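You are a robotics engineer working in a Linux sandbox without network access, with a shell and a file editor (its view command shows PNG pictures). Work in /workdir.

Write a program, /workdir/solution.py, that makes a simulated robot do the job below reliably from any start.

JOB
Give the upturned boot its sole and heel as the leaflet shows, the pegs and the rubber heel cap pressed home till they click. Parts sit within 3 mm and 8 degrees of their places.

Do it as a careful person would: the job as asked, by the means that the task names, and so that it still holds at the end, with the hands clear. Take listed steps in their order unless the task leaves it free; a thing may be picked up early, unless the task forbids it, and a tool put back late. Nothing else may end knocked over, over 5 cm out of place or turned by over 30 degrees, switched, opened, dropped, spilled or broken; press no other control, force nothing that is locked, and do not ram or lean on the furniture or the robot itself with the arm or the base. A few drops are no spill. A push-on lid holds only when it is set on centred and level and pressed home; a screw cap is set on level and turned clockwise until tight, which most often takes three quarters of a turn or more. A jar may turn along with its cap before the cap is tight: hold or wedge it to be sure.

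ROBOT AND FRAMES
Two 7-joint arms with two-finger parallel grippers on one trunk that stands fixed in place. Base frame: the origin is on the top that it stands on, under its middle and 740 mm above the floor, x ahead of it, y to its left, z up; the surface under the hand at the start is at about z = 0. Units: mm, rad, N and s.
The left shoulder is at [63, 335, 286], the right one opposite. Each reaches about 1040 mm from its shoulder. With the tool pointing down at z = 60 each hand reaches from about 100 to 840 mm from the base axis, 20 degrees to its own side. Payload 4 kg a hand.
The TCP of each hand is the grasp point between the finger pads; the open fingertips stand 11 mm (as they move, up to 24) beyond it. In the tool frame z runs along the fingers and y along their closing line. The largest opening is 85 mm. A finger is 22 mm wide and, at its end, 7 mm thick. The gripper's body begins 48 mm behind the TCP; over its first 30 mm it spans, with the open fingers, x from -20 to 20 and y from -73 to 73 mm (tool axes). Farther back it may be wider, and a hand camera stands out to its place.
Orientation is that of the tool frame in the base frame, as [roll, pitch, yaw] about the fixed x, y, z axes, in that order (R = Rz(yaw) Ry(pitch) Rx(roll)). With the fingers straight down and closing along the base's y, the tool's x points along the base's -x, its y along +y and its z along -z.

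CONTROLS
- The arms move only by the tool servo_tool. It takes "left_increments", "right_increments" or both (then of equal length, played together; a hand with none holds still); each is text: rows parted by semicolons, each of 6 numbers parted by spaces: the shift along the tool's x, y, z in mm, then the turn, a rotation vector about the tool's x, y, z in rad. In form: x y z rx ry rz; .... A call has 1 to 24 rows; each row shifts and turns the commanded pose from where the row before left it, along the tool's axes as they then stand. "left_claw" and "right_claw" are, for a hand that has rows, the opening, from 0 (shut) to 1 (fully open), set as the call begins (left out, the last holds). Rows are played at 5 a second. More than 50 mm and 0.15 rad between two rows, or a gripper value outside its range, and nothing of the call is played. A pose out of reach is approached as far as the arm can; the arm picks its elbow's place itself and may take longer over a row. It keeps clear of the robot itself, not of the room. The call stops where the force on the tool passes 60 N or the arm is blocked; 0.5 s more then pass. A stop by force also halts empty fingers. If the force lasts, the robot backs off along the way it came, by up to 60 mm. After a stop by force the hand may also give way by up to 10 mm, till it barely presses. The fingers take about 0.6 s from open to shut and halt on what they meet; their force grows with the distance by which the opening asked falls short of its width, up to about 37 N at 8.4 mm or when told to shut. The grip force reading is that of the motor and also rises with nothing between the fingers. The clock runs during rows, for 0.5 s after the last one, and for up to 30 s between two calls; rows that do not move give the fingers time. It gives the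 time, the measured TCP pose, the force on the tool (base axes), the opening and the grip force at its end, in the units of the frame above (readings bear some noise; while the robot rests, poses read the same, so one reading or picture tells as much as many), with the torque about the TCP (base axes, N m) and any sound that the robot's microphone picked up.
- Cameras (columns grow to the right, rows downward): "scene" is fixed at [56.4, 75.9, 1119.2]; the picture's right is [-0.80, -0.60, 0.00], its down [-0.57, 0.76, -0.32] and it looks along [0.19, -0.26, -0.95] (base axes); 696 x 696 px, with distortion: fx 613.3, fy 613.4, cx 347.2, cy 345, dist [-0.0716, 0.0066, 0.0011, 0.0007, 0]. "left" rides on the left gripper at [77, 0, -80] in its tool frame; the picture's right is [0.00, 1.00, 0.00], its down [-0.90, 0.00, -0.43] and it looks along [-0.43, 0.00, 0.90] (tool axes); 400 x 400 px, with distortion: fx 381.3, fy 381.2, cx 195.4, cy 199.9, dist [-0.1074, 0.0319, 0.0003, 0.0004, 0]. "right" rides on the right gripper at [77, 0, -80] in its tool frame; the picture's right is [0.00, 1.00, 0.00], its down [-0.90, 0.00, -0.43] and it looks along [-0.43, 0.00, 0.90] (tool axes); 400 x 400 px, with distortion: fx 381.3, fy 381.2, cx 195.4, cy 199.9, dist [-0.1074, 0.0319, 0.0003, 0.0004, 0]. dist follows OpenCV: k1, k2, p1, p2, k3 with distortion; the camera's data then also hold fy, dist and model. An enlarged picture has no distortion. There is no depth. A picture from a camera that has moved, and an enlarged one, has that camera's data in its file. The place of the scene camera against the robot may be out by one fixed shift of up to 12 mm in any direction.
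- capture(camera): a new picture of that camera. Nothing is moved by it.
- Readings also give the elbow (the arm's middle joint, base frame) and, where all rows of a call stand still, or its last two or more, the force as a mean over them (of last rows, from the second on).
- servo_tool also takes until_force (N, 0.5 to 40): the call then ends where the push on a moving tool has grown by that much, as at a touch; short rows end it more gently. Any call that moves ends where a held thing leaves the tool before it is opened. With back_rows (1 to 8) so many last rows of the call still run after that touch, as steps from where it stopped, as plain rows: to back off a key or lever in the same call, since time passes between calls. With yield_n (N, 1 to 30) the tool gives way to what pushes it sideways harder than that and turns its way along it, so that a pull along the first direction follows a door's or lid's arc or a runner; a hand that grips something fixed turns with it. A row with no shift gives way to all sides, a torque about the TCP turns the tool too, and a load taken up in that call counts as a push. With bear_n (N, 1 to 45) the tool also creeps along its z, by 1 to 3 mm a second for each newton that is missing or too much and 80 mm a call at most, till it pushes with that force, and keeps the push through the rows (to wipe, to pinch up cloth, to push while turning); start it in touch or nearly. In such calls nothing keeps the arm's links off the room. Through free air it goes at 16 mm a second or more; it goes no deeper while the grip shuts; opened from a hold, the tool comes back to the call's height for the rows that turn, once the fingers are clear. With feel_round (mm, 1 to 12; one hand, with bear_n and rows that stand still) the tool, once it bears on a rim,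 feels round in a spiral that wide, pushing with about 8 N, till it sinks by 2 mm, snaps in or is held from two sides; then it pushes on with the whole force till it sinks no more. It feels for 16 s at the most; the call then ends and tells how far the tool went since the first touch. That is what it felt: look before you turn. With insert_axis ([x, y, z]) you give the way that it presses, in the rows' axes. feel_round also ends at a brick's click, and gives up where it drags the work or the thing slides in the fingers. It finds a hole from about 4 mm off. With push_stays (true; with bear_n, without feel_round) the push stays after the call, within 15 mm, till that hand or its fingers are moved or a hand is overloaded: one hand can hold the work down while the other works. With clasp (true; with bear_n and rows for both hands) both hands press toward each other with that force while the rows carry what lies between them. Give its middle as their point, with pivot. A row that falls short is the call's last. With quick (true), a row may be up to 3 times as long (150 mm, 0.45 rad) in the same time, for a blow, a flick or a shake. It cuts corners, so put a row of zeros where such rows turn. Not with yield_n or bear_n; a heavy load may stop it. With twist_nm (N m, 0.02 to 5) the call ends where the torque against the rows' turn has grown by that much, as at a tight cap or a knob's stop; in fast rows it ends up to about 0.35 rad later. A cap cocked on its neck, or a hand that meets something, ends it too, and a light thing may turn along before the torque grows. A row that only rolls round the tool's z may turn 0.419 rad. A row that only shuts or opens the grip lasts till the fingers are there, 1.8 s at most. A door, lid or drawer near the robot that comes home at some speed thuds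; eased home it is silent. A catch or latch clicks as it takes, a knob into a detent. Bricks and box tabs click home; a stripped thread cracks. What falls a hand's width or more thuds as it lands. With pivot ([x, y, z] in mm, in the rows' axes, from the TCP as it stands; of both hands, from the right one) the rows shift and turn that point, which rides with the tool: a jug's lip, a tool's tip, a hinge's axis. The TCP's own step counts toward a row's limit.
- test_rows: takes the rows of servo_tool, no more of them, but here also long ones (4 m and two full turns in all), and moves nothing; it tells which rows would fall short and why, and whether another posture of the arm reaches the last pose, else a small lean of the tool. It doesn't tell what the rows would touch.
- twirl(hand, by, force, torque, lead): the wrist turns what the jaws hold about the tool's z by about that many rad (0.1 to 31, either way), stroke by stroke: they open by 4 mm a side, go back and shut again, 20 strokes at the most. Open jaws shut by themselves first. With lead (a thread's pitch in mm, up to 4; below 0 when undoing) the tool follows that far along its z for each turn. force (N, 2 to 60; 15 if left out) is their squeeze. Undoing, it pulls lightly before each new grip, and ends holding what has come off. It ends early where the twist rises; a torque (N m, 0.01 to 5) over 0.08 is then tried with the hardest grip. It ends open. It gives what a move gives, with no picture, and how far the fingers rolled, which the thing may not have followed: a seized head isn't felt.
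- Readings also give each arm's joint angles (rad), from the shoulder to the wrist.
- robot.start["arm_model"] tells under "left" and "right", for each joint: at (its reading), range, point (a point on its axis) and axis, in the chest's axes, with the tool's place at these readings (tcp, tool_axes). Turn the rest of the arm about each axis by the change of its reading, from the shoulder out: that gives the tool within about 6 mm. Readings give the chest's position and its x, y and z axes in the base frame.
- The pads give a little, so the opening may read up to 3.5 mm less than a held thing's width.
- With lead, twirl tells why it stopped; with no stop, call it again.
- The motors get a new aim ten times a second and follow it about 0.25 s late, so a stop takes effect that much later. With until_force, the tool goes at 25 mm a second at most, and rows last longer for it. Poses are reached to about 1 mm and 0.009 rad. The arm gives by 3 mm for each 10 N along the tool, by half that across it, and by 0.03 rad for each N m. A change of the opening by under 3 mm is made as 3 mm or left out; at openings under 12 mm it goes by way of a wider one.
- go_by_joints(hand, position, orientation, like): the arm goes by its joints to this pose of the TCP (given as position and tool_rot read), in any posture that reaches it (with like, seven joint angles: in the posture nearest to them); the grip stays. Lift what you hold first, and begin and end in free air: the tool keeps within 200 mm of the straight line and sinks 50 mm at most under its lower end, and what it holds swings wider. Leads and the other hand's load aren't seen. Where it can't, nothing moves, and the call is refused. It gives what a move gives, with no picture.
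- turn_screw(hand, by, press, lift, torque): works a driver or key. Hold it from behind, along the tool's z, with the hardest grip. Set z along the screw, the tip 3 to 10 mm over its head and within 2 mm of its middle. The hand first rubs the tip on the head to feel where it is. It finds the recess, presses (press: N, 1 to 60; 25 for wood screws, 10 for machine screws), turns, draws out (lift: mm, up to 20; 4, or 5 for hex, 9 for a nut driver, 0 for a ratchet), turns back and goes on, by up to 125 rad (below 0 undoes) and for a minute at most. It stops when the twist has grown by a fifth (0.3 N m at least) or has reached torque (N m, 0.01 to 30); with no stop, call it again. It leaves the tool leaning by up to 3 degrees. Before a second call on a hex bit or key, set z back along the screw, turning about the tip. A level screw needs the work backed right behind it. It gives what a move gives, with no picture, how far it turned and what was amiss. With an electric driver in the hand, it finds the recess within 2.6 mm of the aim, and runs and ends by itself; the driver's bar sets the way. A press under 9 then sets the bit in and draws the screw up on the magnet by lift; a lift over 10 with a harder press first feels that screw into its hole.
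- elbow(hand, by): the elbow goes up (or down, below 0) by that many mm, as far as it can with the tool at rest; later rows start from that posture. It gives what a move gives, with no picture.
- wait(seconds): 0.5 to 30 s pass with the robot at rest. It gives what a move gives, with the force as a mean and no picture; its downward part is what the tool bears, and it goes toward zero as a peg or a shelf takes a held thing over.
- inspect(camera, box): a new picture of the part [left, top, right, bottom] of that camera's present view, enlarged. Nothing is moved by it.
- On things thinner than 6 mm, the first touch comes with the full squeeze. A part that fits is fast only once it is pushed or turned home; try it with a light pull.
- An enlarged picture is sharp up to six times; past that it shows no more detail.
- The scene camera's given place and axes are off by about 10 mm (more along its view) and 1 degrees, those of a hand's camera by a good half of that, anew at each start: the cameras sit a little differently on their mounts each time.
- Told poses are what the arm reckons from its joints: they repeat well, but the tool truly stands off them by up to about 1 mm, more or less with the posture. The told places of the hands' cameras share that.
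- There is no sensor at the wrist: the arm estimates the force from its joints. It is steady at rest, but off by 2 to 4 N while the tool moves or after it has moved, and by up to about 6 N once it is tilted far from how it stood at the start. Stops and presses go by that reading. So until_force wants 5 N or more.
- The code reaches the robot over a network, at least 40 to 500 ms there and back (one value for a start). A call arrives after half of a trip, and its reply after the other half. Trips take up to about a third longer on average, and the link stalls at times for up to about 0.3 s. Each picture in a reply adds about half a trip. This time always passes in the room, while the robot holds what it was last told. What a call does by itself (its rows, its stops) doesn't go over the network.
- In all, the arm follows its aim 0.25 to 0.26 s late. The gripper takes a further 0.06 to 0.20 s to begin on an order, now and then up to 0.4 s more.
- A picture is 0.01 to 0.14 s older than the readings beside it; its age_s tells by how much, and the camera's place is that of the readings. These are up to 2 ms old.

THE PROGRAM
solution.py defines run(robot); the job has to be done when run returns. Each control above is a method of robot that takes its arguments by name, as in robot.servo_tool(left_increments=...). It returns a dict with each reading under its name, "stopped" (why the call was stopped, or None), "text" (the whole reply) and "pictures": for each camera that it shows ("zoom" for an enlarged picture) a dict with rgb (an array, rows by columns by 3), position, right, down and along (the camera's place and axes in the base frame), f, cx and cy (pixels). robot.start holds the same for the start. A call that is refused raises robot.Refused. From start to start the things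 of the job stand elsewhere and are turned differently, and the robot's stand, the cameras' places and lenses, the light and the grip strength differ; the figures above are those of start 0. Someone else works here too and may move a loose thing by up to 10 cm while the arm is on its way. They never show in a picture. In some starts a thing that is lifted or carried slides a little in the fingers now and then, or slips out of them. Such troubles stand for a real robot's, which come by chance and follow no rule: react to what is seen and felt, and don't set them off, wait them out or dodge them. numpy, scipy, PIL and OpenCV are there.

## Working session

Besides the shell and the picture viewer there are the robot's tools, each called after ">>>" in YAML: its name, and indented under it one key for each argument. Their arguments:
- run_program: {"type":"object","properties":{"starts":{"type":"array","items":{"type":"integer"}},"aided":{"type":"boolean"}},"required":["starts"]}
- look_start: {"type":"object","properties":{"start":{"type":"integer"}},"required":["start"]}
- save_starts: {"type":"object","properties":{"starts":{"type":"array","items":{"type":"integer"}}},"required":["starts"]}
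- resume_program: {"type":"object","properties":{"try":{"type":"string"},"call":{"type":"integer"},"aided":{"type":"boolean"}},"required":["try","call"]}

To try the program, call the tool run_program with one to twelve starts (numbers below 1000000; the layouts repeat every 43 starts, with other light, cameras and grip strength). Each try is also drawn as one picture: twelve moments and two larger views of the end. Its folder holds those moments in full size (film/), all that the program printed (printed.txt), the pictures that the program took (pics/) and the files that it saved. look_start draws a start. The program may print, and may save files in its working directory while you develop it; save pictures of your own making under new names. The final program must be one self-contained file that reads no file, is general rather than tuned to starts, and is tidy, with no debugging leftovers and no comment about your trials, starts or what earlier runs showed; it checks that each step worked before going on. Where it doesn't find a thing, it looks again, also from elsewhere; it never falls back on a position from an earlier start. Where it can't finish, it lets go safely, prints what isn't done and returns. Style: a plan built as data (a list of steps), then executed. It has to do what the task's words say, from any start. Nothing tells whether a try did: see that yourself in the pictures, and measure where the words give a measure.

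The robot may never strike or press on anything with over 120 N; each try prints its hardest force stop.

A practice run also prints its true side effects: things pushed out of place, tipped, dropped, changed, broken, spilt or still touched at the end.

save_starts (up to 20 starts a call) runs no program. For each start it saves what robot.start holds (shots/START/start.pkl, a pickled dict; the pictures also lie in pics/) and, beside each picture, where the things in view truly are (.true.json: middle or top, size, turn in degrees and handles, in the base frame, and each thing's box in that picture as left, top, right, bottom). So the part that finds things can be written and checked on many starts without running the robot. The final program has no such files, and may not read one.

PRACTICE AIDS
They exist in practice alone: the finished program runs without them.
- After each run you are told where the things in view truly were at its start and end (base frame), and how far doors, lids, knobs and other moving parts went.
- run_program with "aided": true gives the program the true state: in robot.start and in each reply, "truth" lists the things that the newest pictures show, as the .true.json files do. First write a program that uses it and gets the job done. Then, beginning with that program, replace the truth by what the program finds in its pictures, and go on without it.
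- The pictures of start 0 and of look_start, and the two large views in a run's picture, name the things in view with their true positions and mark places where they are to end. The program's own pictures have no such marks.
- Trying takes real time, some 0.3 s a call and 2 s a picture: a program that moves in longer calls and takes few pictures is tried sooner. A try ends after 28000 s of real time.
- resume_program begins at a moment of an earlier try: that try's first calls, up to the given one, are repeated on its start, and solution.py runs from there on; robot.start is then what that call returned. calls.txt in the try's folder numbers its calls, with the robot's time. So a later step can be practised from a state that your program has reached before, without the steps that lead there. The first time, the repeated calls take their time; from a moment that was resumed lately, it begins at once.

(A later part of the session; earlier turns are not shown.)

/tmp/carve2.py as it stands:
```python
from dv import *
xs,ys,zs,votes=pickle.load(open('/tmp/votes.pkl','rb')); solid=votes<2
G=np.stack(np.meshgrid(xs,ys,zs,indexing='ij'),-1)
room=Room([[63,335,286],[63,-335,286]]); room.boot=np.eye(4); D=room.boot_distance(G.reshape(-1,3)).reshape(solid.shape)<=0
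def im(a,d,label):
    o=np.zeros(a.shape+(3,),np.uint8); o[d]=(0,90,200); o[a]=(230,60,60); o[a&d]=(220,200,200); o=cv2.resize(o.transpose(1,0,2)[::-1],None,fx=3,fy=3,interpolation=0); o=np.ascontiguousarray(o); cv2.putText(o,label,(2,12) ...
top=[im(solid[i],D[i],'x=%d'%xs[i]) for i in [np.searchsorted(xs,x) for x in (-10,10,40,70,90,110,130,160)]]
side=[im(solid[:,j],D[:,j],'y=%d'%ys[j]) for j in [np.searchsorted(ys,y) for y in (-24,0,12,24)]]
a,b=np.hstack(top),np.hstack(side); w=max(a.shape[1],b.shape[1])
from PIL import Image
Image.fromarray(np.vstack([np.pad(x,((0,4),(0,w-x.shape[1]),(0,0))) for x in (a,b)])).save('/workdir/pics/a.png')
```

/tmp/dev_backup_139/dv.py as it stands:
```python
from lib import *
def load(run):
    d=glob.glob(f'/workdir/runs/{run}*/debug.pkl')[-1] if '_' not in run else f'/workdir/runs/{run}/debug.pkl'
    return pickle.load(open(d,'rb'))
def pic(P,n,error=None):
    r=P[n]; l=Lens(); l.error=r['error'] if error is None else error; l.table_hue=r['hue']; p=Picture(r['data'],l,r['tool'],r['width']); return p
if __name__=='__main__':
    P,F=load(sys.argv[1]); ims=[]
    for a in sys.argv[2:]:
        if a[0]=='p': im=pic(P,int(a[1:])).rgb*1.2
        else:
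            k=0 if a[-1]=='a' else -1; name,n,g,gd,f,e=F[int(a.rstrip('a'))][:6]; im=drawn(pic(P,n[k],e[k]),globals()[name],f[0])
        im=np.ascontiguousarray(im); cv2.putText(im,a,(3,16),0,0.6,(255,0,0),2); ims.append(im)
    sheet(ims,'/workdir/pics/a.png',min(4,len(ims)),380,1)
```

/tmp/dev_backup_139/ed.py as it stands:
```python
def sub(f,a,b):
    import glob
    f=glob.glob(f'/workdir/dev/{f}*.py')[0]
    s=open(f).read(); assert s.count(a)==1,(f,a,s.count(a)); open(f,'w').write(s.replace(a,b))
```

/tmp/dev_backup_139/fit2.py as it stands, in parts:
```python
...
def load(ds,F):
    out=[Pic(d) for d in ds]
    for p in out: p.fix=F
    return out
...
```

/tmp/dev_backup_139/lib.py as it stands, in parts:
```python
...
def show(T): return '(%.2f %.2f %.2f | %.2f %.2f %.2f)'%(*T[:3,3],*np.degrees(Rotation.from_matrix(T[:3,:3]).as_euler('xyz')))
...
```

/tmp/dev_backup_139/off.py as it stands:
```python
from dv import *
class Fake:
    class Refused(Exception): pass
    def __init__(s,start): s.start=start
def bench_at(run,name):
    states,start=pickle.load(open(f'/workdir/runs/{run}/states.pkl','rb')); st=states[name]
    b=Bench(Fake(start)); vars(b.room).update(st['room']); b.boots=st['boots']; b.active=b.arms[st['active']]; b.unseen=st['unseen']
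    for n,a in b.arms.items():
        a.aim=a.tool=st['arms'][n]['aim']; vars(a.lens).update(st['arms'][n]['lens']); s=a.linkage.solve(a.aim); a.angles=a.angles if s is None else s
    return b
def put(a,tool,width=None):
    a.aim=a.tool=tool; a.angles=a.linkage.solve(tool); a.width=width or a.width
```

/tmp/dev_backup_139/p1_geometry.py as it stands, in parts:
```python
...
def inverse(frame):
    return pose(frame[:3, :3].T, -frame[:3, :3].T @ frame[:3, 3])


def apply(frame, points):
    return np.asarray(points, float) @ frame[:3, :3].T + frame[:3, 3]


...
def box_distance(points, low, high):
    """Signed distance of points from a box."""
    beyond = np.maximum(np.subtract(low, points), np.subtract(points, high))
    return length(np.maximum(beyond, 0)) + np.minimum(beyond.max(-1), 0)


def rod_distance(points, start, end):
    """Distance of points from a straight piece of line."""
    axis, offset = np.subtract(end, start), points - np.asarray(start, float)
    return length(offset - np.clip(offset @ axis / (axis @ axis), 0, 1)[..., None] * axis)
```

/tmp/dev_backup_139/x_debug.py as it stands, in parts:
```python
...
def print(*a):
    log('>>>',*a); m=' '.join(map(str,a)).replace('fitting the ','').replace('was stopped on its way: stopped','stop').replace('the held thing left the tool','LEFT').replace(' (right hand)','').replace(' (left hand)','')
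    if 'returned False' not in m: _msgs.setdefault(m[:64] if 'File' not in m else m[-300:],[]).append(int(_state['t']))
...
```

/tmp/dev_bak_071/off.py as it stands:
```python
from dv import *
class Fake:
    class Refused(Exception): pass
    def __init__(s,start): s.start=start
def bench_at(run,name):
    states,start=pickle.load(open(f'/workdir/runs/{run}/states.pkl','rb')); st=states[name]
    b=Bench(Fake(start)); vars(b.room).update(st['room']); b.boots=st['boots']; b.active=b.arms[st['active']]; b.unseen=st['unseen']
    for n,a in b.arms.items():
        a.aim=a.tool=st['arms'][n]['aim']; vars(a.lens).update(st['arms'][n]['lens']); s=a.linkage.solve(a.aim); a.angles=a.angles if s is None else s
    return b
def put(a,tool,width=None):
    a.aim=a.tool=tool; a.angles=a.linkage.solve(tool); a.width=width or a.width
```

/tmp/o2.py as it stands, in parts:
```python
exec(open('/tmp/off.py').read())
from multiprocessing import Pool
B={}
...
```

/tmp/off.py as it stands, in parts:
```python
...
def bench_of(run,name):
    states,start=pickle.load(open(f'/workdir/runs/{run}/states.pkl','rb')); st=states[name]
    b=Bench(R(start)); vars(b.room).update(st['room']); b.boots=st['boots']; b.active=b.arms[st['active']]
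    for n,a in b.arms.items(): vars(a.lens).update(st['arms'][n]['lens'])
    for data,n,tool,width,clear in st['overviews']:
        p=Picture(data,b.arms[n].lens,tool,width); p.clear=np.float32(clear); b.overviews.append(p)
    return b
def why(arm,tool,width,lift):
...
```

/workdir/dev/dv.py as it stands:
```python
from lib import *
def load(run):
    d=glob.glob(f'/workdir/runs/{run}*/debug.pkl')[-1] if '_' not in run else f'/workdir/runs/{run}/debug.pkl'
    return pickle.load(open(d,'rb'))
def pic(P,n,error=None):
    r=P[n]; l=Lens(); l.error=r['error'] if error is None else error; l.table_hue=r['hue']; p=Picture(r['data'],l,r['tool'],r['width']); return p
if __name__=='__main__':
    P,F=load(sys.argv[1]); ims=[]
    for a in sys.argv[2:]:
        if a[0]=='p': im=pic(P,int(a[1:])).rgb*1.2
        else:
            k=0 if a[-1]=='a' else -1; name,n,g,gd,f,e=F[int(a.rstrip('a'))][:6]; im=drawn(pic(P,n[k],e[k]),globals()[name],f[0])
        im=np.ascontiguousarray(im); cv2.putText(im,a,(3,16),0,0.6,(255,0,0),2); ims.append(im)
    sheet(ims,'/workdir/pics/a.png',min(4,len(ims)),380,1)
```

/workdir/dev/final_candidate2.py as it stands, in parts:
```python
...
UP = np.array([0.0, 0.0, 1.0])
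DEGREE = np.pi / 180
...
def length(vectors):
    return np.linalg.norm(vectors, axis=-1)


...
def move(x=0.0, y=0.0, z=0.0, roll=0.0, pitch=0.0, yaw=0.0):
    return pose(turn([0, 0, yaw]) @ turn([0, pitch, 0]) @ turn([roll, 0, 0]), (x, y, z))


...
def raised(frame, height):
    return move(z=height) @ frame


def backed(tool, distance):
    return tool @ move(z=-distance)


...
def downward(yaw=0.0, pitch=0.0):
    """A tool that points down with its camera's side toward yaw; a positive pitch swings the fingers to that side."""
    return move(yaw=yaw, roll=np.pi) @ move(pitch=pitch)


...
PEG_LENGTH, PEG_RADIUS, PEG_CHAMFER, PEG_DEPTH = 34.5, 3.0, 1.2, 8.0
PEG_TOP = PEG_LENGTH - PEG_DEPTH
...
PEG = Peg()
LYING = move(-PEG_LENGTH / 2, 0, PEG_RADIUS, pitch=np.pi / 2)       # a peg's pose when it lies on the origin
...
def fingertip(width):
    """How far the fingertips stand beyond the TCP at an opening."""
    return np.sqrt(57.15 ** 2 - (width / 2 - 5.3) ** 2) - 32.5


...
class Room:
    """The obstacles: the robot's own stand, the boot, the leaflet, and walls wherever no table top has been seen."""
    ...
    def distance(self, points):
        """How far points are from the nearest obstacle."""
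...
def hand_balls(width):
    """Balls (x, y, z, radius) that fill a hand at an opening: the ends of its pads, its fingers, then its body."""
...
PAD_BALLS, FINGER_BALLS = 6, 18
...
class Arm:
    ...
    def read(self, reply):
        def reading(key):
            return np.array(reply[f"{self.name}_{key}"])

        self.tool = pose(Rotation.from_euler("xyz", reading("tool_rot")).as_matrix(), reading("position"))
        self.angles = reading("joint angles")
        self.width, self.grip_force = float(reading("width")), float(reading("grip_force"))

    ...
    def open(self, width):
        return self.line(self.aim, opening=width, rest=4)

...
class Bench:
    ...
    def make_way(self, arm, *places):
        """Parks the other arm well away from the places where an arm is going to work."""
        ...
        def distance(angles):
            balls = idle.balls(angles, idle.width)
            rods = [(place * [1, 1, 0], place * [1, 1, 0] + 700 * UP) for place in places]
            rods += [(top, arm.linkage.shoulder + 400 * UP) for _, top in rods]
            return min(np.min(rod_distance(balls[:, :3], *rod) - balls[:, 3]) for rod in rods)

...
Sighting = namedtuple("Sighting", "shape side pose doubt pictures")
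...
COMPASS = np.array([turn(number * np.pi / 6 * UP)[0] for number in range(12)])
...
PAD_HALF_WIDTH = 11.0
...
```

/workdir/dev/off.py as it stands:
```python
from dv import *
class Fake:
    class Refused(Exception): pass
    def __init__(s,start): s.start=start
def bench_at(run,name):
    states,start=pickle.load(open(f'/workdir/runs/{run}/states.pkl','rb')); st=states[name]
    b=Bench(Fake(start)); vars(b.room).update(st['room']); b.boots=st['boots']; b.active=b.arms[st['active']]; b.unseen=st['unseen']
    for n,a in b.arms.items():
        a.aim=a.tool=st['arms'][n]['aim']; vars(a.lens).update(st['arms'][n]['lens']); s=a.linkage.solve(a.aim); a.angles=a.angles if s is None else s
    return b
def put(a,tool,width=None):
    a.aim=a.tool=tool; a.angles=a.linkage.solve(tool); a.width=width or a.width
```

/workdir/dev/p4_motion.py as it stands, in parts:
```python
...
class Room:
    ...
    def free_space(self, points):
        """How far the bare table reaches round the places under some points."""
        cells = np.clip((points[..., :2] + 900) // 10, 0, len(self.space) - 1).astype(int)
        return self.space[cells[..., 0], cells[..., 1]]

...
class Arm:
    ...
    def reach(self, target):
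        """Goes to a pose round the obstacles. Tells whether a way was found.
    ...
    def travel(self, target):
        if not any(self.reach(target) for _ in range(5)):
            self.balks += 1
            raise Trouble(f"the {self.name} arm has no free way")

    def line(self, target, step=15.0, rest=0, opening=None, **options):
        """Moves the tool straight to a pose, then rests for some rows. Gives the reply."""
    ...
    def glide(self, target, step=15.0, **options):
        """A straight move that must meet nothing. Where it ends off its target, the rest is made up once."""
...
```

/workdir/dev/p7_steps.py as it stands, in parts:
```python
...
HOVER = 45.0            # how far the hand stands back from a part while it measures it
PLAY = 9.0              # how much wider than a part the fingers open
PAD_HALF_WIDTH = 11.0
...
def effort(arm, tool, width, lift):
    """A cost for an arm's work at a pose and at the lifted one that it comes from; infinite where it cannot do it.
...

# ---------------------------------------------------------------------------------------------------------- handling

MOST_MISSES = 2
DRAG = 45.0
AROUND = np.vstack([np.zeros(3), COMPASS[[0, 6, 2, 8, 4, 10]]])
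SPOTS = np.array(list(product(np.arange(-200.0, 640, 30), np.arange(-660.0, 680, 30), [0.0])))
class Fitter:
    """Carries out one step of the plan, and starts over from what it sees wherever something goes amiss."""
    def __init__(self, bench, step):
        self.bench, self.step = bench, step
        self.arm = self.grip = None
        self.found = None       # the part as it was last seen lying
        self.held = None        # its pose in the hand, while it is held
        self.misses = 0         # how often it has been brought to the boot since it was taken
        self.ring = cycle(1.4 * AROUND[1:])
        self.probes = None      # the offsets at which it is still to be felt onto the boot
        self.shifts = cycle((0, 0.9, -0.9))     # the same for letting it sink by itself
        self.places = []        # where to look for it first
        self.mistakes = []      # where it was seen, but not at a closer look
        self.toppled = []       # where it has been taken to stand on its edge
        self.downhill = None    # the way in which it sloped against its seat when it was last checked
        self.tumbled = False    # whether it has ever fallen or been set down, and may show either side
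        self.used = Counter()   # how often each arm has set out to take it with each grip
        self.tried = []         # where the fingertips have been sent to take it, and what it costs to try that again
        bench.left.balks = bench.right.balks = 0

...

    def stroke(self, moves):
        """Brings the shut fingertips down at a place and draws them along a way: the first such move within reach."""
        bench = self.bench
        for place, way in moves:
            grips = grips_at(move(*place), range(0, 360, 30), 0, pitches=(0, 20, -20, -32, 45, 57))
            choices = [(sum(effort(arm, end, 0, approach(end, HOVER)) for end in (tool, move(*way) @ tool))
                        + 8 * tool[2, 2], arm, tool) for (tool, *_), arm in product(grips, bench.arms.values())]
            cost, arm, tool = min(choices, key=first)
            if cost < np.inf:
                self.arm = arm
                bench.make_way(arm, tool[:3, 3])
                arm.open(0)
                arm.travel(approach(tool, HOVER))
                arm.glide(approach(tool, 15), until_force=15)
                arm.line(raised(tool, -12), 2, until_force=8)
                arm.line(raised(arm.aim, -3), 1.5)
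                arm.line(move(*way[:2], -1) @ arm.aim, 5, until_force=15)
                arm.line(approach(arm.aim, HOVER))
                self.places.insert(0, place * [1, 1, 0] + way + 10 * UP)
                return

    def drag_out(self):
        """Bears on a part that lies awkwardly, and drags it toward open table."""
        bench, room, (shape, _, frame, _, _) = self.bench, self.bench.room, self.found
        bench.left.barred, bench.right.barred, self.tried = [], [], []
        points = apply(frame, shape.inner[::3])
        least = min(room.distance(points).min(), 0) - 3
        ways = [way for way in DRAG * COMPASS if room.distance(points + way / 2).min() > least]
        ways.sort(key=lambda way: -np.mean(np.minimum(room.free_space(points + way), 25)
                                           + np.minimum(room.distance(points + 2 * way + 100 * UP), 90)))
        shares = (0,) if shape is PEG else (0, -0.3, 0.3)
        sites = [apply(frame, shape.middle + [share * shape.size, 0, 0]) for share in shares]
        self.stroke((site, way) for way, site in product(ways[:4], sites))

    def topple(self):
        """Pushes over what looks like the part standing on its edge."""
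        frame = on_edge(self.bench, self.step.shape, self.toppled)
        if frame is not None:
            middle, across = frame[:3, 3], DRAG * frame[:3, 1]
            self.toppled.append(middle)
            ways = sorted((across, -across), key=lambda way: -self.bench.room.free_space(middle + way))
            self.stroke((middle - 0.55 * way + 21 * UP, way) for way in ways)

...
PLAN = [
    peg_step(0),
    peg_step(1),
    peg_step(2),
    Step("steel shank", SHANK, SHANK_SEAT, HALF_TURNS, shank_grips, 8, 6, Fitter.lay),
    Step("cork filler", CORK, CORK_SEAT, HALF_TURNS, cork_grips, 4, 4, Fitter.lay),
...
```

View /workdir/pics/a.png

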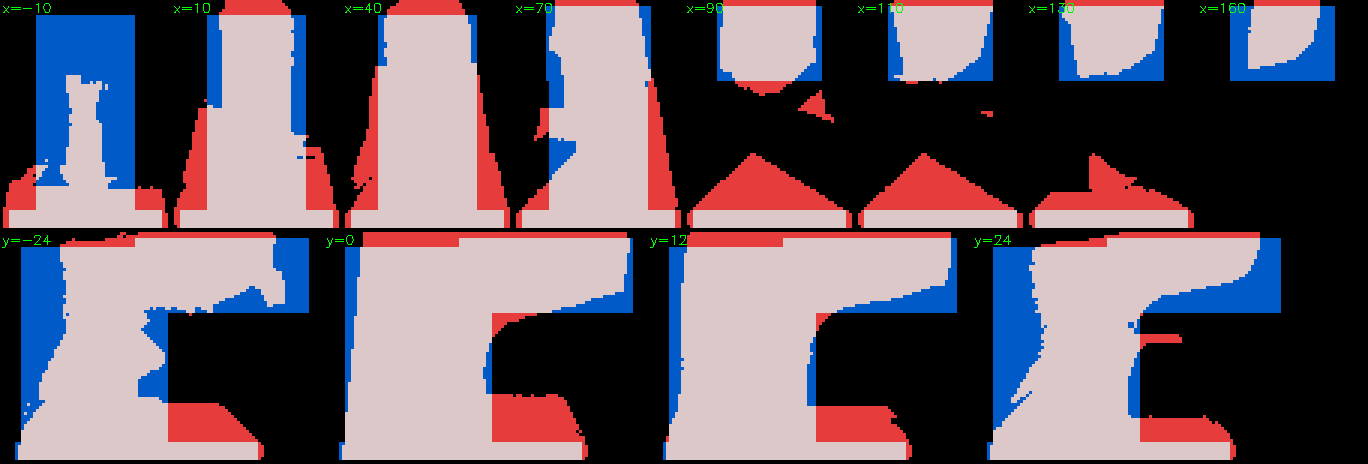

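View /workdir/pics/b.png

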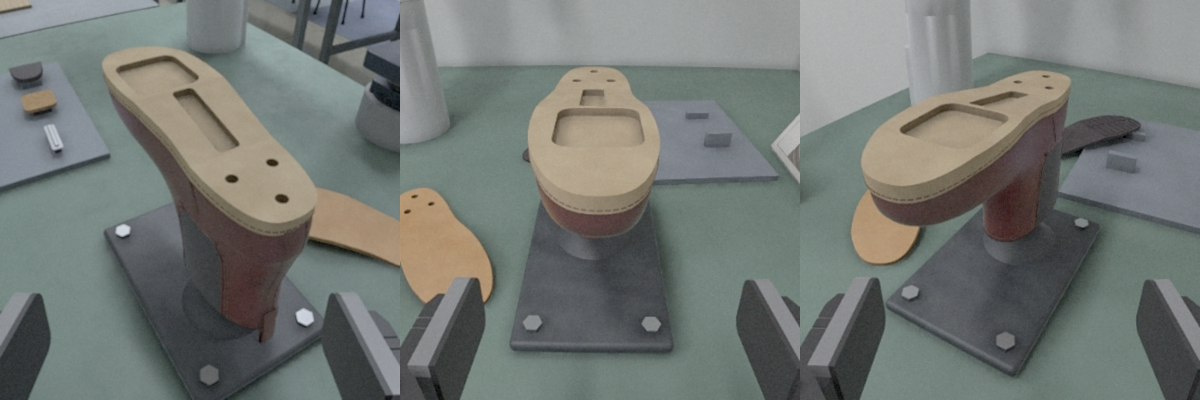

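```bash
cd /workdir/dev; grep -n "def box_distance" -A16 p1_geometry.py; cat > /tmp/newboot.py <<'EOF'
def boot_distance(self, points):
    if self.boot is None:
        return points[:, 2] - 200
    local = apply(inverse(self.boot), points)
    upper = np.minimum(box_distance(local, (12, 0, -150), (50, 0, 0)), rod_distance(local, (60, 0, -24), (143, 2, -9)))
    distances = [box_distance(local, (-21, -51, -150), (140, 51, -132)), np.maximum(upper - 30, local[:, 2] + 1),
                 box_distance(local, (-17, -32, -12), (80, 32, -1)),
                 box_distance(local, (60, -34, -12), (174, 35, 4))]
    distances += [rod_distance(local, (*hole, 0), (*hole, PEG_TOP - 2)) - PEG_RADIUS for hole in self.pegs]
    return np.min(distances, axis=0)
Room.boot_distance=boot_distance
EOF
sed -i "s|^from dv import \*|from dv import *\nexec(open('/tmp/newboot.py').read())|" /tmp/carve2.py; PYTHONPATH=.:$PYTHONPATH python3 /tmp/carve2.py
sed "s|^from multiprocessing|exec(open('/tmp/newboot.py').read())\nfrom multiprocessing|" /tmp/o2.py > /tmp/o3.py; PYTHONPATH=.:$PYTHONPATH OMP_NUM_THREADS=1 python3 /tmp/o3.py
```

```text
92:def box_distance(points, low, high):
93-    """Signed distance of points from a box."""
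94-    beyond = np.maximum(np.subtract(low, points), np.subtract(points, high))
95-    return length(np.maximum(beyond, 0)) + np.minimum(beyond.max(-1), 0)
96-
97-
98-def rod_distance(points, start, end):
99-    """Distance of points from a straight piece of line."""
100-    axis, offset = np.subtract(end, start), points - np.asarray(start, float)
101-    return length(offset - np.clip(offset @ axis / (axis @ axis), 0, 1)[..., None] * axis)
[(False, False), (False, False), (False, False)] [(False, False), (False, False), (False, False)]
[(False, False), (False, False), (False, False)]
143_start318 peg 1 grip [0.65 0.65 0.65] grip or drag [0.69 0.71 0.71] left: [(95, 17), (80, -26), (30, -52), (81, -30), (-17, 19), (119, 0), (125, -12), (14, -38), (7, -56), (83, 8), (77, -31), (84, 52), (132, -12), (97, -33)]
143_start318 cork filler grip [0.46 0.48 0.48] grip or drag [0.75 0.75 0.79] left: [(24, -34), (81, 15), (-2, -16), (143, -4), (93, 0), (101, -27), (128, -2), (-16, -13), (137, -11), (107, -30)]
143_start317 peg 1 grip [0.38 0.4  0.4 ] grip or drag [0.5  0.52 0.52] left: [(83, -55), (18, -46), (78, -2), (-21, 29), (-3, 26), (-8, 13), (-11, -28), (149, -23), (132, 12), (81, -46), (-17, -7), (69, -10), (43, -44), (-3, 12), (146, 19), (70, -41), (-4, 11), (91, -12), (105, 12), (69, -5), (8, 29), (59, -36), (109, 51)]
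143_start317 cork filler grip [0.44 0.48 0.5 ] grip or drag [0.69 0.71 0.73] left: [(-15, 0), (132, -15), (81, 4), (84, -23), (74, 16), (65, -47), (134, -36), (1, -10), (24, -40), (101, 10), (5, -21), (104, 12), (-15, -10)]
143_start480 peg 1 grip [0.31 0.31 0.31] grip or drag [0.42 0.42 0.42] left: [(100, -10), (104, -21), (117, -33), (-34, -47), (113, 3), (144, 15), (0, -27), (11, -30), (-33, -65), (99, -41), (127, -25), (112, -3), (-21, 35), (146, 1), (138, 22), (118, -9), (110, -15), (77, 14), (-13, 17), (68, -15), (124, -34), (138, -36), (-11, 37), (28, 35), (131, -61), (85, -21), (84, -43), (-37, -58)]
143_start480 cork filler grip [0.27 0.27 0.29] grip or drag [0.69 0.69 0.69] left: [(80, -11), (118, 0), (92, -29), (91, 0), (108, -7), (81, 2), (54, -31), (-3, -17), (79, -21), (-20, -38), (136, -16), (-37, -50), (139, -21), (65, 18), (101, -19)]
```

View /workdir/pics/a.png

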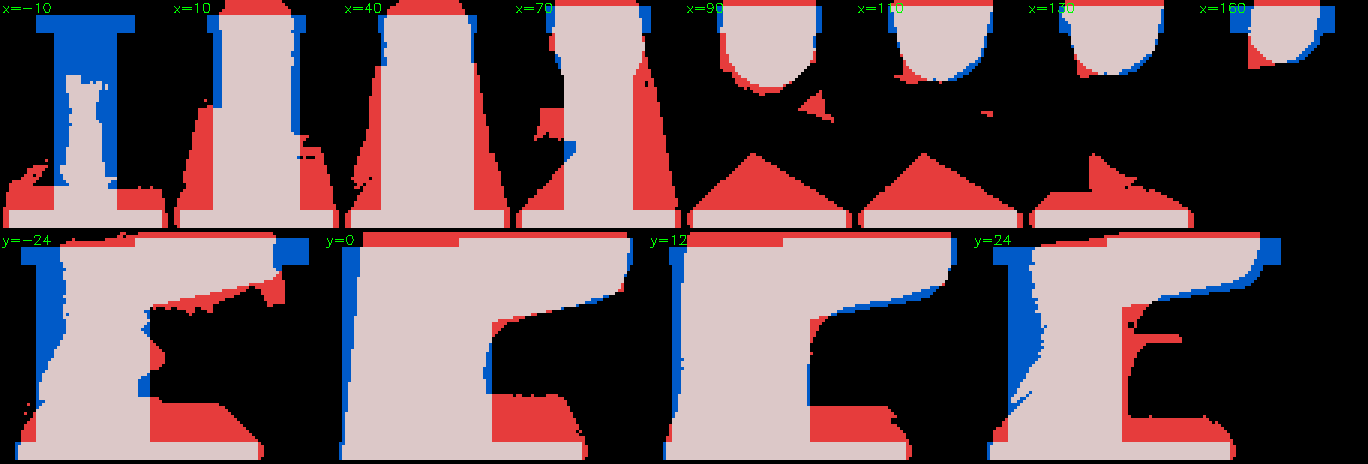

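```bash
cd /workdir/dev; cat > /tmp/o4.py <<'EOF'
exec(open('/tmp/off.py').read())
if len(sys.argv)>1: exec(open('/tmp/newboot.py').read())
hb=hand_balls(0)[PAD_BALLS:]
for run,spots in (('143_start318',[(97,-37),(96,28),(80,-26),(14,-38),(119,0),(84,52),(-17,19)]),('143_start317',[(83,-55),(18,-46),(78,-2),(-21,29),(149,-23),(109,51)])):
    b=bench_of(run,'peg 1'); print(run,show(b.room.boot),show(b.room.leaflet[0]))
    for x,y in spots:
        p=apply(b.room.boot,(x,y,0))*[1,1,0]+13*UP; C=Counter(); ok=[]
        for tilt,az,spin in product((0,10,20,30,40,50,57,63),range(0,360,15),range(0,360,30)):
            if tilt==0 and az: continue
            tool=move(*p)@move(yaw=az*DEGREE)@move(pitch=tilt*DEGREE)@move(roll=np.pi)@move(yaw=spin*DEGREE)
            k=np.sign(tool[2,0]) if abs(tool[2,0])>0.15 else 0
            tool=tool@move(k*PAD_HALF_WIDTH,0,-fingertip(0))
            Bp=apply(tool,hb[:,:3])
            if (b.room.distance(Bp)-hb[:,3]).min()<1.5 or (Bp[:,2]-hb[:,3]).min()<1.5: continue
            for arm in b.arms.values():
                w=why(arm,tool,0,backed(tool,20)); s=w.split(); C[w if len(s)==1 else ('arm ' if int(s[1][4:])>27 else 'hand ')+s[2]]+=1
                if w=='OK': ok.append((arm.name[0],tilt,az,spin))
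        print(' ',(x,y),dict(C),ok[::max(1,len(ok)//4)][:4])
EOF
time PYTHONPATH=.:$PYTHONPATH OMP_NUM_THREADS=1 python3 /tmp/o4.py new
```

```text
143_start318 (317.58 125.42 142.81 | 0.00 0.00 -90.21) (546.53 120.59 0.00 | 0.00 0.00 -1.21)
  (97, -37) {'ik': 102, 'OK': 43, 'arm body': 118, 'ik-lift': 14, 'hand boot': 1} [('r', 30, 150, 270), ('l', 30, 195, 300), ('r', 40, 135, 60), ('l', 50, 240, 330)]
  (96, 28) {'OK': 120, 'ik-lift': 6, 'arm leaflet': 29, 'ik': 31, 'hand boot': 2} [('l', 40, 0, 0), ('l', 40, 330, 60), ('l', 50, 15, 30), ('r', 50, 345, 30)]
  (80, -26) {'ik': 26, 'arm body': 27, 'ik-lift': 3, 'OK': 8, 'hand boot': 2} [('l', 50, 240, 150), ('l', 57, 225, 150), ('l', 57, 240, 330), ('l', 63, 255, 150)]
  (14, -38) {'ik': 22, 'arm body': 29, 'OK': 4, 'ik-lift': 1} [('l', 40, 225, 120), ('r', 40, 225, 120), ('l', 40, 225, 300), ('r', 40, 225, 300)]
  (119, 0) {'OK': 47, 'arm body': 30, 'ik': 30, 'ik-lift': 9, 'arm leaflet': 8} [('l', 50, 0, 30), ('l', 50, 330, 30), ('l', 57, 15, 330), ('r', 57, 330, 30)]
  (84, 52) {'OK': 510, 'arm leaflet': 44, 'ik-lift': 26, 'ik': 124} [('l', 20, 0, 60), ('r', 40, 0, 30), ('l', 40, 330, 90), ('r', 50, 315, 90)]
  (-17, 19) {'OK': 43, 'ik': 67, 'arm leaflet': 3, 'arm wall': 3, 'ik-lift': 2} [('l', 50, 15, 60), ('l', 50, 90, 120), ('l', 57, 75, 90), ('l', 63, 45, 240)]
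143_start317 (267.58 126.13 142.98 | 0.00 0.00 -89.61) (496.57 127.69 0.00 | 0.00 0.00 0.39)
  (83, -55) {'ik': 174, 'OK': 57, 'arm body': 181, 'hand boot': 7, 'ik-lift': 4, 'hand body': 1} [('r', 20, 150, 60), ('l', 20, 210, 330), ('l', 40, 240, 0), ('l', 50, 255, 120)]
  (18, -46) {'ik': 107, 'arm body': 130, 'OK': 14, 'ik-lift': 2, 'hand body': 1} [('l', 30, 225, 90), ('l', 50, 255, 120), ('l', 57, 255, 120), ('l', 63, 180, 120)]
  (78, -2) {} []
  (-21, 29) {'OK': 265, 'ik': 283, 'ik-lift': 8, 'arm body': 10, 'arm wall': 9, 'arm leaflet': 33} [('l', 30, 0, 90), ('l', 40, 15, 210), ('r', 50, 0, 240), ('l', 57, 45, 60)]
  (149, -23) {'ik': 234, 'arm body': 139, 'ik-lift': 36, 'OK': 189, 'hand boot': 4, 'arm leaflet': 12} [('l', 40, 240, 60), ('l', 50, 285, 300), ('l', 57, 270, 30), ('l', 57, 330, 300)]
  (109, 51) {'hand boot': 11, 'OK': 523, 'arm leaflet': 61, 'ik-lift': 43, 'ik': 67, 'arm body': 1} [('l', 20, 0, 90), ('l', 40, 0, 90), ('l', 40, 330, 240), ('r', 50, 300, 60)]
real	0m28.700s
user	0m28.539s
sys	0m0.082s
```

```bash
cd /workdir/dev; cat > /tmp/e5.py <<'EOF'
from ed import *
s=open('/workdir/dev/p7_steps.py').read()
a=s.index('    def stroke(self, moves):'); b=s.index('    def topple(self):')
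s=s[:a]+'''    def stroke(self, moves):
        """Brings the shut fingertips down at a place, so far past their touch, and draws them along a way: the first
        such move within reach."""
        for place, way, depth in moves:
            best = min(islice(pointings(self.bench, place, way), 24), key=first, default=None)
            if best is not None:
                _, arm, tool, retreat = best
                self.arm = arm
                self.bench.make_way(arm, place)
                arm.open(0)
                arm.travel(backed(raised(tool, SKIM), retreat))
                arm.glide(raised(tool, SKIM), 6, until_force=15)
                arm.line(raised(tool, -12), 2, until_force=8)
                arm.line(raised(arm.aim, -depth), 1.5)
                arm.line(move(*way) @ arm.aim, 5, until_force=15)
                arm.line(raised(arm.aim, SKIM + depth), 4, until_force=15)
                arm.line(backed(arm.aim, retreat), 6, until_force=15)
                self.places.insert(0, place * [1, 1, 0] + way + 10 * UP)
                return

    def drag_out(self):
        """Gets a part that lies awkwardly toward open table: by bearing on it or, as suits a peg, from behind it."""
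        bench, room, (shape, _, frame, _, _) = self.bench, self.bench.room, self.found
        bench.left.barred, bench.right.barred, self.tried = [], [], []
        points, middle = apply(frame, shape.inner[::3]), apply(frame, shape.middle)
        least, moves = min(room.distance(points).min(), 0) - 3, []
        for way in (way for way in COMPASS if room.distance(points + DRAG / 2 * way).min() > least):
            gain = np.mean(np.minimum(room.free_space(points + DRAG * way), 25)
                           + np.minimum(room.distance(points + 2 * DRAG * way + 100 * UP), 90))
            lead, floor = np.max((middle - points) @ way) + 14, points[:, 2].min() - PEG_RADIUS
            strokes = [(np.r_[(middle - lead * way)[:2], floor], lead, -0.5, 30 * (shape is not PEG))]
            for share in (0,) if shape is PEG else (0, -0.3, 0.3):
                rolling = 60 * length(np.cross(frame[:3, 2], way)) * (shape is PEG)
                strokes.append((apply(frame, shape.middle + [share * shape.size, 0, 0]), 0, 4, rolling + abs(share)))
            gain += bench.active.chance.uniform(0, 10 * self.drags)
            moves += [(cost - gain + DRAG - distance, (place, (lead + distance) * way, depth))
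                      for (place, lead, depth, cost), distance in product(strokes, (DRAG, DRAG / 2))]
        self.drags += 1
        self.stroke(move_ for _, move_ in sorted(moves, key=first))

'''+s[b:]
open('/workdir/dev/p7_steps.py','w').write(s)
sub('p7','''self.stroke((middle - 0.55 * way + 21 * UP, way) for way in ways)''','''self.stroke((middle - 0.55 * way + 21 * UP, way, 3.5) for way in ways)''')
sub('p7','''        self.ring = cycle(''','''        self.drags = 0          # how often it has been dragged; the more, the more chance has a say in the way
        self.ring = cycle(''')
sub('p7','''MOST_MISSES = 2
DRAG = 45.0
''','''MOST_MISSES = 2
DRAG = 45.0             # how far a stroke of the fingertips takes a part
''')
sub('p7','''

# ---------------------------------------------------------------------------------------------------------- handling
''','''

def pointer(lean, bearing, spin):
    """The pose of a shut hand that has the lowest edge of its fingertips at the origin."""
    tool = downward(bearing * DEGREE, lean * DEGREE) @ move(yaw=spin * DEGREE)
    return tool @ move(*np.clip(tool[2, :2] / 0.3, -1, 1) * (PAD_HALF_WIDTH, 6), -fingertip(0))


POINTERS = np.array([pointer(lean, bearing, spin) for spins in ((0, 180), (90, 270), (30, 150, 210, 330, 60, 120, 240, 300))
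                     for lean, bearing, spin in product((0, 20, 32, 45, 57), range(0, 360, 15), spins)])


def pointings(bench, place, way):
    """The (cost, arm, tool, room to draw back) with which shut fingertips can go from a place along a way."""
    tools, balls = move(*place) @ POINTERS, hand_balls(0)[PAD_BALLS:]
    for shift in (0 * way, way):
        points = np.einsum("nij,kj->nki", tools[:, :3, :3], balls[:, :3]) + tools[:, None, :3, 3] + shift
        gaps = np.minimum(bench.room.distance(points.reshape(-1, 3)).reshape(-1, len(balls)), points[..., 2])
        tools = tools[np.all(gaps - balls[:, 3] > 1.5, axis=1)]
    for tool, arm in product(tools, bench.arms.values()):
        for retreat in (HOVER, 15):
            cost = 8 * tool[2, 2] + (HOVER - retreat) / 8
            for end in (tool, move(*way) @ tool):
                cost += effort(arm, end, 0, backed(raised(end, SKIM), retreat)) if cost < np.inf else 0
            if cost < np.inf:
                yield cost, arm, tool, retreat
                break


# ---------------------------------------------------------------------------------------------------------- handling
''')
sub('p7','''PLAY = 9.0  ''','''SKIM = 8.0              # how far over a part's place the shut fingertips come in
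PLAY = 9.0  ''')
EOF
cp p7_steps.py /tmp/p7_before_stroke.py; cp p4_motion.py /tmp/p4_before_stroke.py; PYTHONPATH=.:$PYTHONPATH python3 /tmp/e5.py; awk 'length>120' p[0-8]_*.py
cat > /tmp/o5.py <<'EOF'
exec(open('/tmp/off.py').read())
if len(sys.argv)>1: exec(open('/tmp/newboot.py').read())
from multiprocessing import Pool
B={}
def job(a):
    run,name,fr=a
    if run not in B: B[run]=bench_of(run,'peg 1')
    b=B[run]; step=[s for s in PLAN if s.name==name][0]; f=Fitter(b,step); f.found=Sighting(step.shape,1,fr,None,[]); out=[]
    def stroke(moves):
        for k,(place,way,depth) in enumerate(moves):
            best=min(islice(pointings(b,place,way),24),key=first,default=None)
            if best is not None: out.append((k,depth,way.round(),best[1].name,best[2][:3,2].round(2),best[3])); return
    f.stroke=stroke; t=time.time(); f.drag_out(); return (out or [None])[0],round(time.time()-t,1)
if __name__=='__main__':
    P,F=load('143_start318'); print(job(('143_start318','peg 1',F[43][4][0])),job(('143_start318','peg 1',F[59][4][0])))
    P,F=load('143_start480'); print(job(('143_start480','cork filler',F[88][4][0])))
    rng=np.random.default_rng(0)
    for run in ('143_start318','143_start317','143_start480'):
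        b=bench_of(run,'peg 1')
        for name in ('peg 1','cork filler'):
            sh=[s for s in PLAN if s.name==name][0].shape; J=[];L=[]
            while len(J)<48:
                x,y=rng.uniform(-40,170),rng.uniform(-75,75); on=-21<x<140 and abs(y)<51
                p=apply(b.room.boot,(x,y,0))*[1,1,0]+10*on*UP
                if np.hypot(x-35,y)<20+sh.size/3 or length(p[:2])<55+sh.size/2: continue
                fr=move(*p,yaw=rng.uniform(0,6.3))@(LYING if sh is PEG else move(*-sh.middle*[1,1,0])); J.append((run,name,fr)); L.append((x,y))
            with Pool() as pool: O=pool.map(job,J)
            print(run,name,'drag %.2f'%np.mean([o[0] is not None for o in O]),'cpu',np.percentile([o[1] for o in O],[50,100]),'left:',[(int(x),int(y)) for (x,y),o in zip(L,O) if o[0] is None],flush=True)
EOF
time PYTHONPATH=.:$PYTHONPATH OMP_NUM_THREADS=1 python3 /tmp/o5.py;  time PYTHONPATH=.:$PYTHONPATH OMP_NUM_THREADS=1 python3 /tmp/o5.py new
```

```text
POINTERS = np.array([pointer(lean, bearing, spin) for spins in ((0, 180), (90, 270), (30, 150, 210, 330, 60, 120, 240, 300))
((11, 4, array([-39., -22.,   0.]), 'left', array([ 0.59,  0.59, -0.54]), 15), 3.3) ((9, 4, array([-39., -22.,   0.]), 'left', array([ 0.59,  0.59, -0.54]), 15), 1.5)
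(None, 3.6)
143_start318 peg 1 drag 0.90 cpu [0.55 5.5 ] left: [(80, -26), (81, -30), (14, -38), (83, 8), (77, -31)]
143_start318 cork filler drag 0.94 cpu [0.7 5.6] left: [(81, 15), (-2, -16), (93, 0)]
143_start317 peg 1 drag 0.69 cpu [0.8 9.7] left: [(42, 37), (78, -2), (-8, 13), (-11, -28), (81, -46), (-17, -7), (8, 37), (69, -10), (-3, 12), (70, -41), (-4, 11), (91, -12), (69, -5), (8, 29), (59, -36)]
143_start317 cork filler drag 0.90 cpu [0.7 3.6] left: [(81, 4), (84, -23), (74, 16), (1, -10), (5, -21)]
143_start480 peg 1 drag 0.65 cpu [0.6 2.7] left: [(100, -10), (104, -21), (-34, -47), (0, -27), (11, -30), (-33, -65), (-21, 35), (118, -9), (110, -15), (77, 14), (-13, 17), (68, -15), (57, 34), (28, 35), (85, -21), (84, -43), (-37, -58)]
143_start480 cork filler drag 0.81 cpu [0.4 7.4] left: [(80, -11), (91, 0), (108, -7), (54, -31), (-3, -17), (79, -21), (-20, -38), (-37, -50), (65, 18)]
((0, -0.5, array([-55., -32.,   0.]), 'left', array([ 0.59,  0.59, -0.54]), 15), 0.1) ((8, 4, array([-39.,  22.,   0.]), 'left', array([ 0.35,  0.61, -0.71]), 45.0), 2.7)
(None, 7.1)
143_start318 peg 1 drag 0.98 cpu [0.5 3.1] left: [(83, 8)]
143_start318 cork filler drag 0.98 cpu [0.8 3.9] left: [(-2, -16)]
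143_start317 peg 1 drag 0.81 cpu [0.6 2.3] left: [(78, -2), (-8, 13), (-11, -28), (69, -10), (-3, 12), (-4, 11), (69, -5), (8, 29), (59, -36)]
143_start317 cork filler drag 0.94 cpu [0.75 7.1 ] left: [(74, 16), (1, -10), (5, -21)]
143_start480 peg 1 drag 0.83 cpu [0.4 3.7] left: [(-34, -47), (0, -27), (11, -30), (-33, -65), (-13, 17), (68, -15), (28, 35), (-37, -58)]
143_start480 cork filler drag 0.92 cpu [ 0.3 10.7] left: [(54, -31), (-3, -17), (-20, -38), (-37, -50)]
real	2m35.320s
user	4m41.388s
sys	0m2.343s

real	2m19.279s
user	4m0.354s
sys	0m1.256s
```

```bash
cd /workdir; ls dev; cat build.sh; wc -l dev/p[0-8]_*.py; awk 'length>120 {print FILENAME": "FNR}' dev/p[0-8]_*.py; diff /tmp/p7_before_stroke.py dev/p7_steps.py
```

```text
base0.py
boot17.pkl
colstat.py
dv.py
dv2.py
ed.py
final_candidate.py
final_candidate2.py
fit1.py
fit2.py
fit3.py
fit4.py
fix17.npy
fix17left.npy
fix17right.npy
handview.py
holes17.npy
holes17left.npy
holes17right.npy
k0.py
kin1.py
kin2.py
lf.sh
lg.sh
lib.py
mont.py
off.py
old1
old2
ortho_scene.py
p1_geometry.py
p2_shapes.py
p3_vision.py
p4_motion.py
p5_job.py
p6_parts.py
p7_steps.py
p8_run.py
ref.py
refit.py
replay.py
sl.sh
t.py
t1.py
t2.py
t3.py
t33.py
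t33b.py
t4.py
t5.py
t6.py
t7.py
t8.py
t_blk.py
truth.py
v0.py
vd.py
which
x_debug.py
x_drop.py
x_exp.py
#!/bin/sh
# build.sh [final|exp]
cd /workdir
case "$1" in
final) cat dev/p[0-8]_*.py > solution.py;;
drop) cat dev/p[0-8]_*.py dev/x_drop.py dev/x_debug.py > solution.py;;
exp) cat dev/p[0-8]_*.py dev/x_exp.py dev/x_debug.py > solution.py;;
*) cat dev/p[0-8]_*.py dev/x_debug.py > solution.py;;
esac
python3 -m py_compile solution.py && wc -l solution.py
   101 dev/p1_geometry.py
   139 dev/p2_shapes.py
   287 dev/p3_vision.py
   417 dev/p4_motion.py
   154 dev/p5_job.py
   205 dev/p6_parts.py
   746 dev/p7_steps.py
    55 dev/p8_run.py
  2104 total
dev/p7_steps.py: 210
9a10
> SKIM = 8.0              # how far over a part's place the shut fingertips come in
202a204,230
> def pointer(lean, bearing, spin):
>     """The pose of a shut hand that has the lowest edge of its fingertips at the origin."""
>     tool = downward(bearing * DEGREE, lean * DEGREE) @ move(yaw=spin * DEGREE)
>     return tool @ move(*np.clip(tool[2, :2] / 0.3, -1, 1) * (PAD_HALF_WIDTH, 6), -fingertip(0))
> 
> 
> POINTERS = np.array([pointer(lean, bearing, spin) for spins in ((0, 180), (90, 270), (30, 150, 210, 330, 60, 120, 240, 300))
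>                      for lean, bearing, spin in product((0, 20, 32, 45, 57), range(0, 360, 15), spins)])
> 
> 
> def pointings(bench, place, way):
>     """The (cost, arm, tool, room to draw back) with which shut fingertips can go from a place along a way."""
>     tools, balls = move(*place) @ POINTERS, hand_balls(0)[PAD_BALLS:]
>     for shift in (0 * way, way):
>         points = np.einsum("nij,kj->nki", tools[:, :3, :3], balls[:, :3]) + tools[:, None, :3, 3] + shift
>         gaps = np.minimum(bench.room.distance(points.reshape(-1, 3)).reshape(-1, len(balls)), points[..., 2])
>         tools = tools[np.all(gaps - balls[:, 3] > 1.5, axis=1)]
>     for tool, arm in product(tools, bench.arms.values()):
>         for retreat in (HOVER, 15):
>             cost = 8 * tool[2, 2] + (HOVER - retreat) / 8
>             for end in (tool, move(*way) @ tool):
>                 cost += effort(arm, end, 0, backed(raised(end, SKIM), retreat)) if cost < np.inf else 0
>             if cost < np.inf:
>                 yield cost, arm, tool, retreat
>                 break
> 
> 
206c234
< DRAG = 45.0
---
> DRAG = 45.0             # how far a stroke of the fingertips takes a part
219a248
>         self.drags = 0          # how often it has been dragged; the more, the more chance has a say in the way
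310,317c339,344
<         """Brings the shut fingertips down at a place and draws them along a way: the first such move within reach."""
<         bench = self.bench
<         for place, way in moves:
<             grips = grips_at(move(*place), range(0, 360, 30), 0, pitches=(0, 20, -20, -32, 45, 57))
<             choices = [(sum(effort(arm, end, 0, approach(end, HOVER)) for end in (tool, move(*way) @ tool))
<                         + 8 * tool[2, 2], arm, tool) for (tool, *_), arm in product(grips, bench.arms.values())]
<             cost, arm, tool = min(choices, key=first)
<             if cost < np.inf:
---
>         """Brings the shut fingertips down at a place, so far past their touch, and draws them along a way: the first
>         such move within reach."""
>         for place, way, depth in moves:
>             best = min(islice(pointings(self.bench, place, way), 24), key=first, default=None)
>             if best is not None:
>                 _, arm, tool, retreat = best
319c346
<                 bench.make_way(arm, tool[:3, 3])
---
>                 self.bench.make_way(arm, place)
321,322c348,349
<                 arm.travel(approach(tool, HOVER))
<                 arm.glide(approach(tool, 15), until_force=15)
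---
>                 arm.travel(backed(raised(tool, SKIM), retreat))
>                 arm.glide(raised(tool, SKIM), 6, until_force=15)
324,326c351,354
<                 arm.line(raised(arm.aim, -3), 1.5)
<                 arm.line(move(*way[:2], -1) @ arm.aim, 5, until_force=15)
<                 arm.line(approach(arm.aim, HOVER))
---
>                 arm.line(raised(arm.aim, -depth), 1.5)
>                 arm.line(move(*way) @ arm.aim, 5, until_force=15)
>                 arm.line(raised(arm.aim, SKIM + depth), 4, until_force=15)
>                 arm.line(backed(arm.aim, retreat), 6, until_force=15)
331c359
<         """Bears on a part that lies awkwardly, and drags it toward open table."""
---
>         """Gets a part that lies awkwardly toward open table: by bearing on it or, as suits a peg, from behind it."""
334,341c362,376
<         points = apply(frame, shape.inner[::3])
<         least = min(room.distance(points).min(), 0) - 3
<         ways = [way for way in DRAG * COMPASS if room.distance(points + way / 2).min() > least]
<         ways.sort(key=lambda way: -np.mean(np.minimum(room.free_space(points + way), 25)
<                                            + np.minimum(room.distance(points + 2 * way + 100 * UP), 90)))
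<         shares = (0,) if shape is PEG else (0, -0.3, 0.3)
<         sites = [apply(frame, shape.middle + [share * shape.size, 0, 0]) for share in shares]
<         self.stroke((site, way) for way, site in product(ways[:4], sites))
---
>         points, middle = apply(frame, shape.inner[::3]), apply(frame, shape.middle)
>         least, moves = min(room.distance(points).min(), 0) - 3, []
>         for way in (way for way in COMPASS if room.distance(points + DRAG / 2 * way).min() > least):
>             gain = np.mean(np.minimum(room.free_space(points + DRAG * way), 25)
>                            + np.minimum(room.distance(points + 2 * DRAG * way + 100 * UP), 90))
>             lead, floor = np.max((middle - points) @ way) + 14, points[:, 2].min() - PEG_RADIUS
>             strokes = [(np.r_[(middle - lead * way)[:2], floor], lead, -0.5, 30 * (shape is not PEG))]
>             for share in (0,) if shape is PEG else (0, -0.3, 0.3):
>                 rolling = 60 * length(np.cross(frame[:3, 2], way)) * (shape is PEG)
>                 strokes.append((apply(frame, shape.middle + [share * shape.size, 0, 0]), 0, 4, rolling + abs(share)))
>             gain += bench.active.chance.uniform(0, 10 * self.drags)
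>             moves += [(cost - gain + DRAG - distance, (place, (lead + distance) * way, depth))
>                       for (place, lead, depth, cost), distance in product(strokes, (DRAG, DRAG / 2))]
>         self.drags += 1
>         self.stroke(move_ for _, move_ in sorted(moves, key=first))
350c385
<             self.stroke((middle - 0.55 * way + 21 * UP, way) for way in ways)
---
>             self.stroke((middle - 0.55 * way + 21 * UP, way, 3.5) for way in ways)
```

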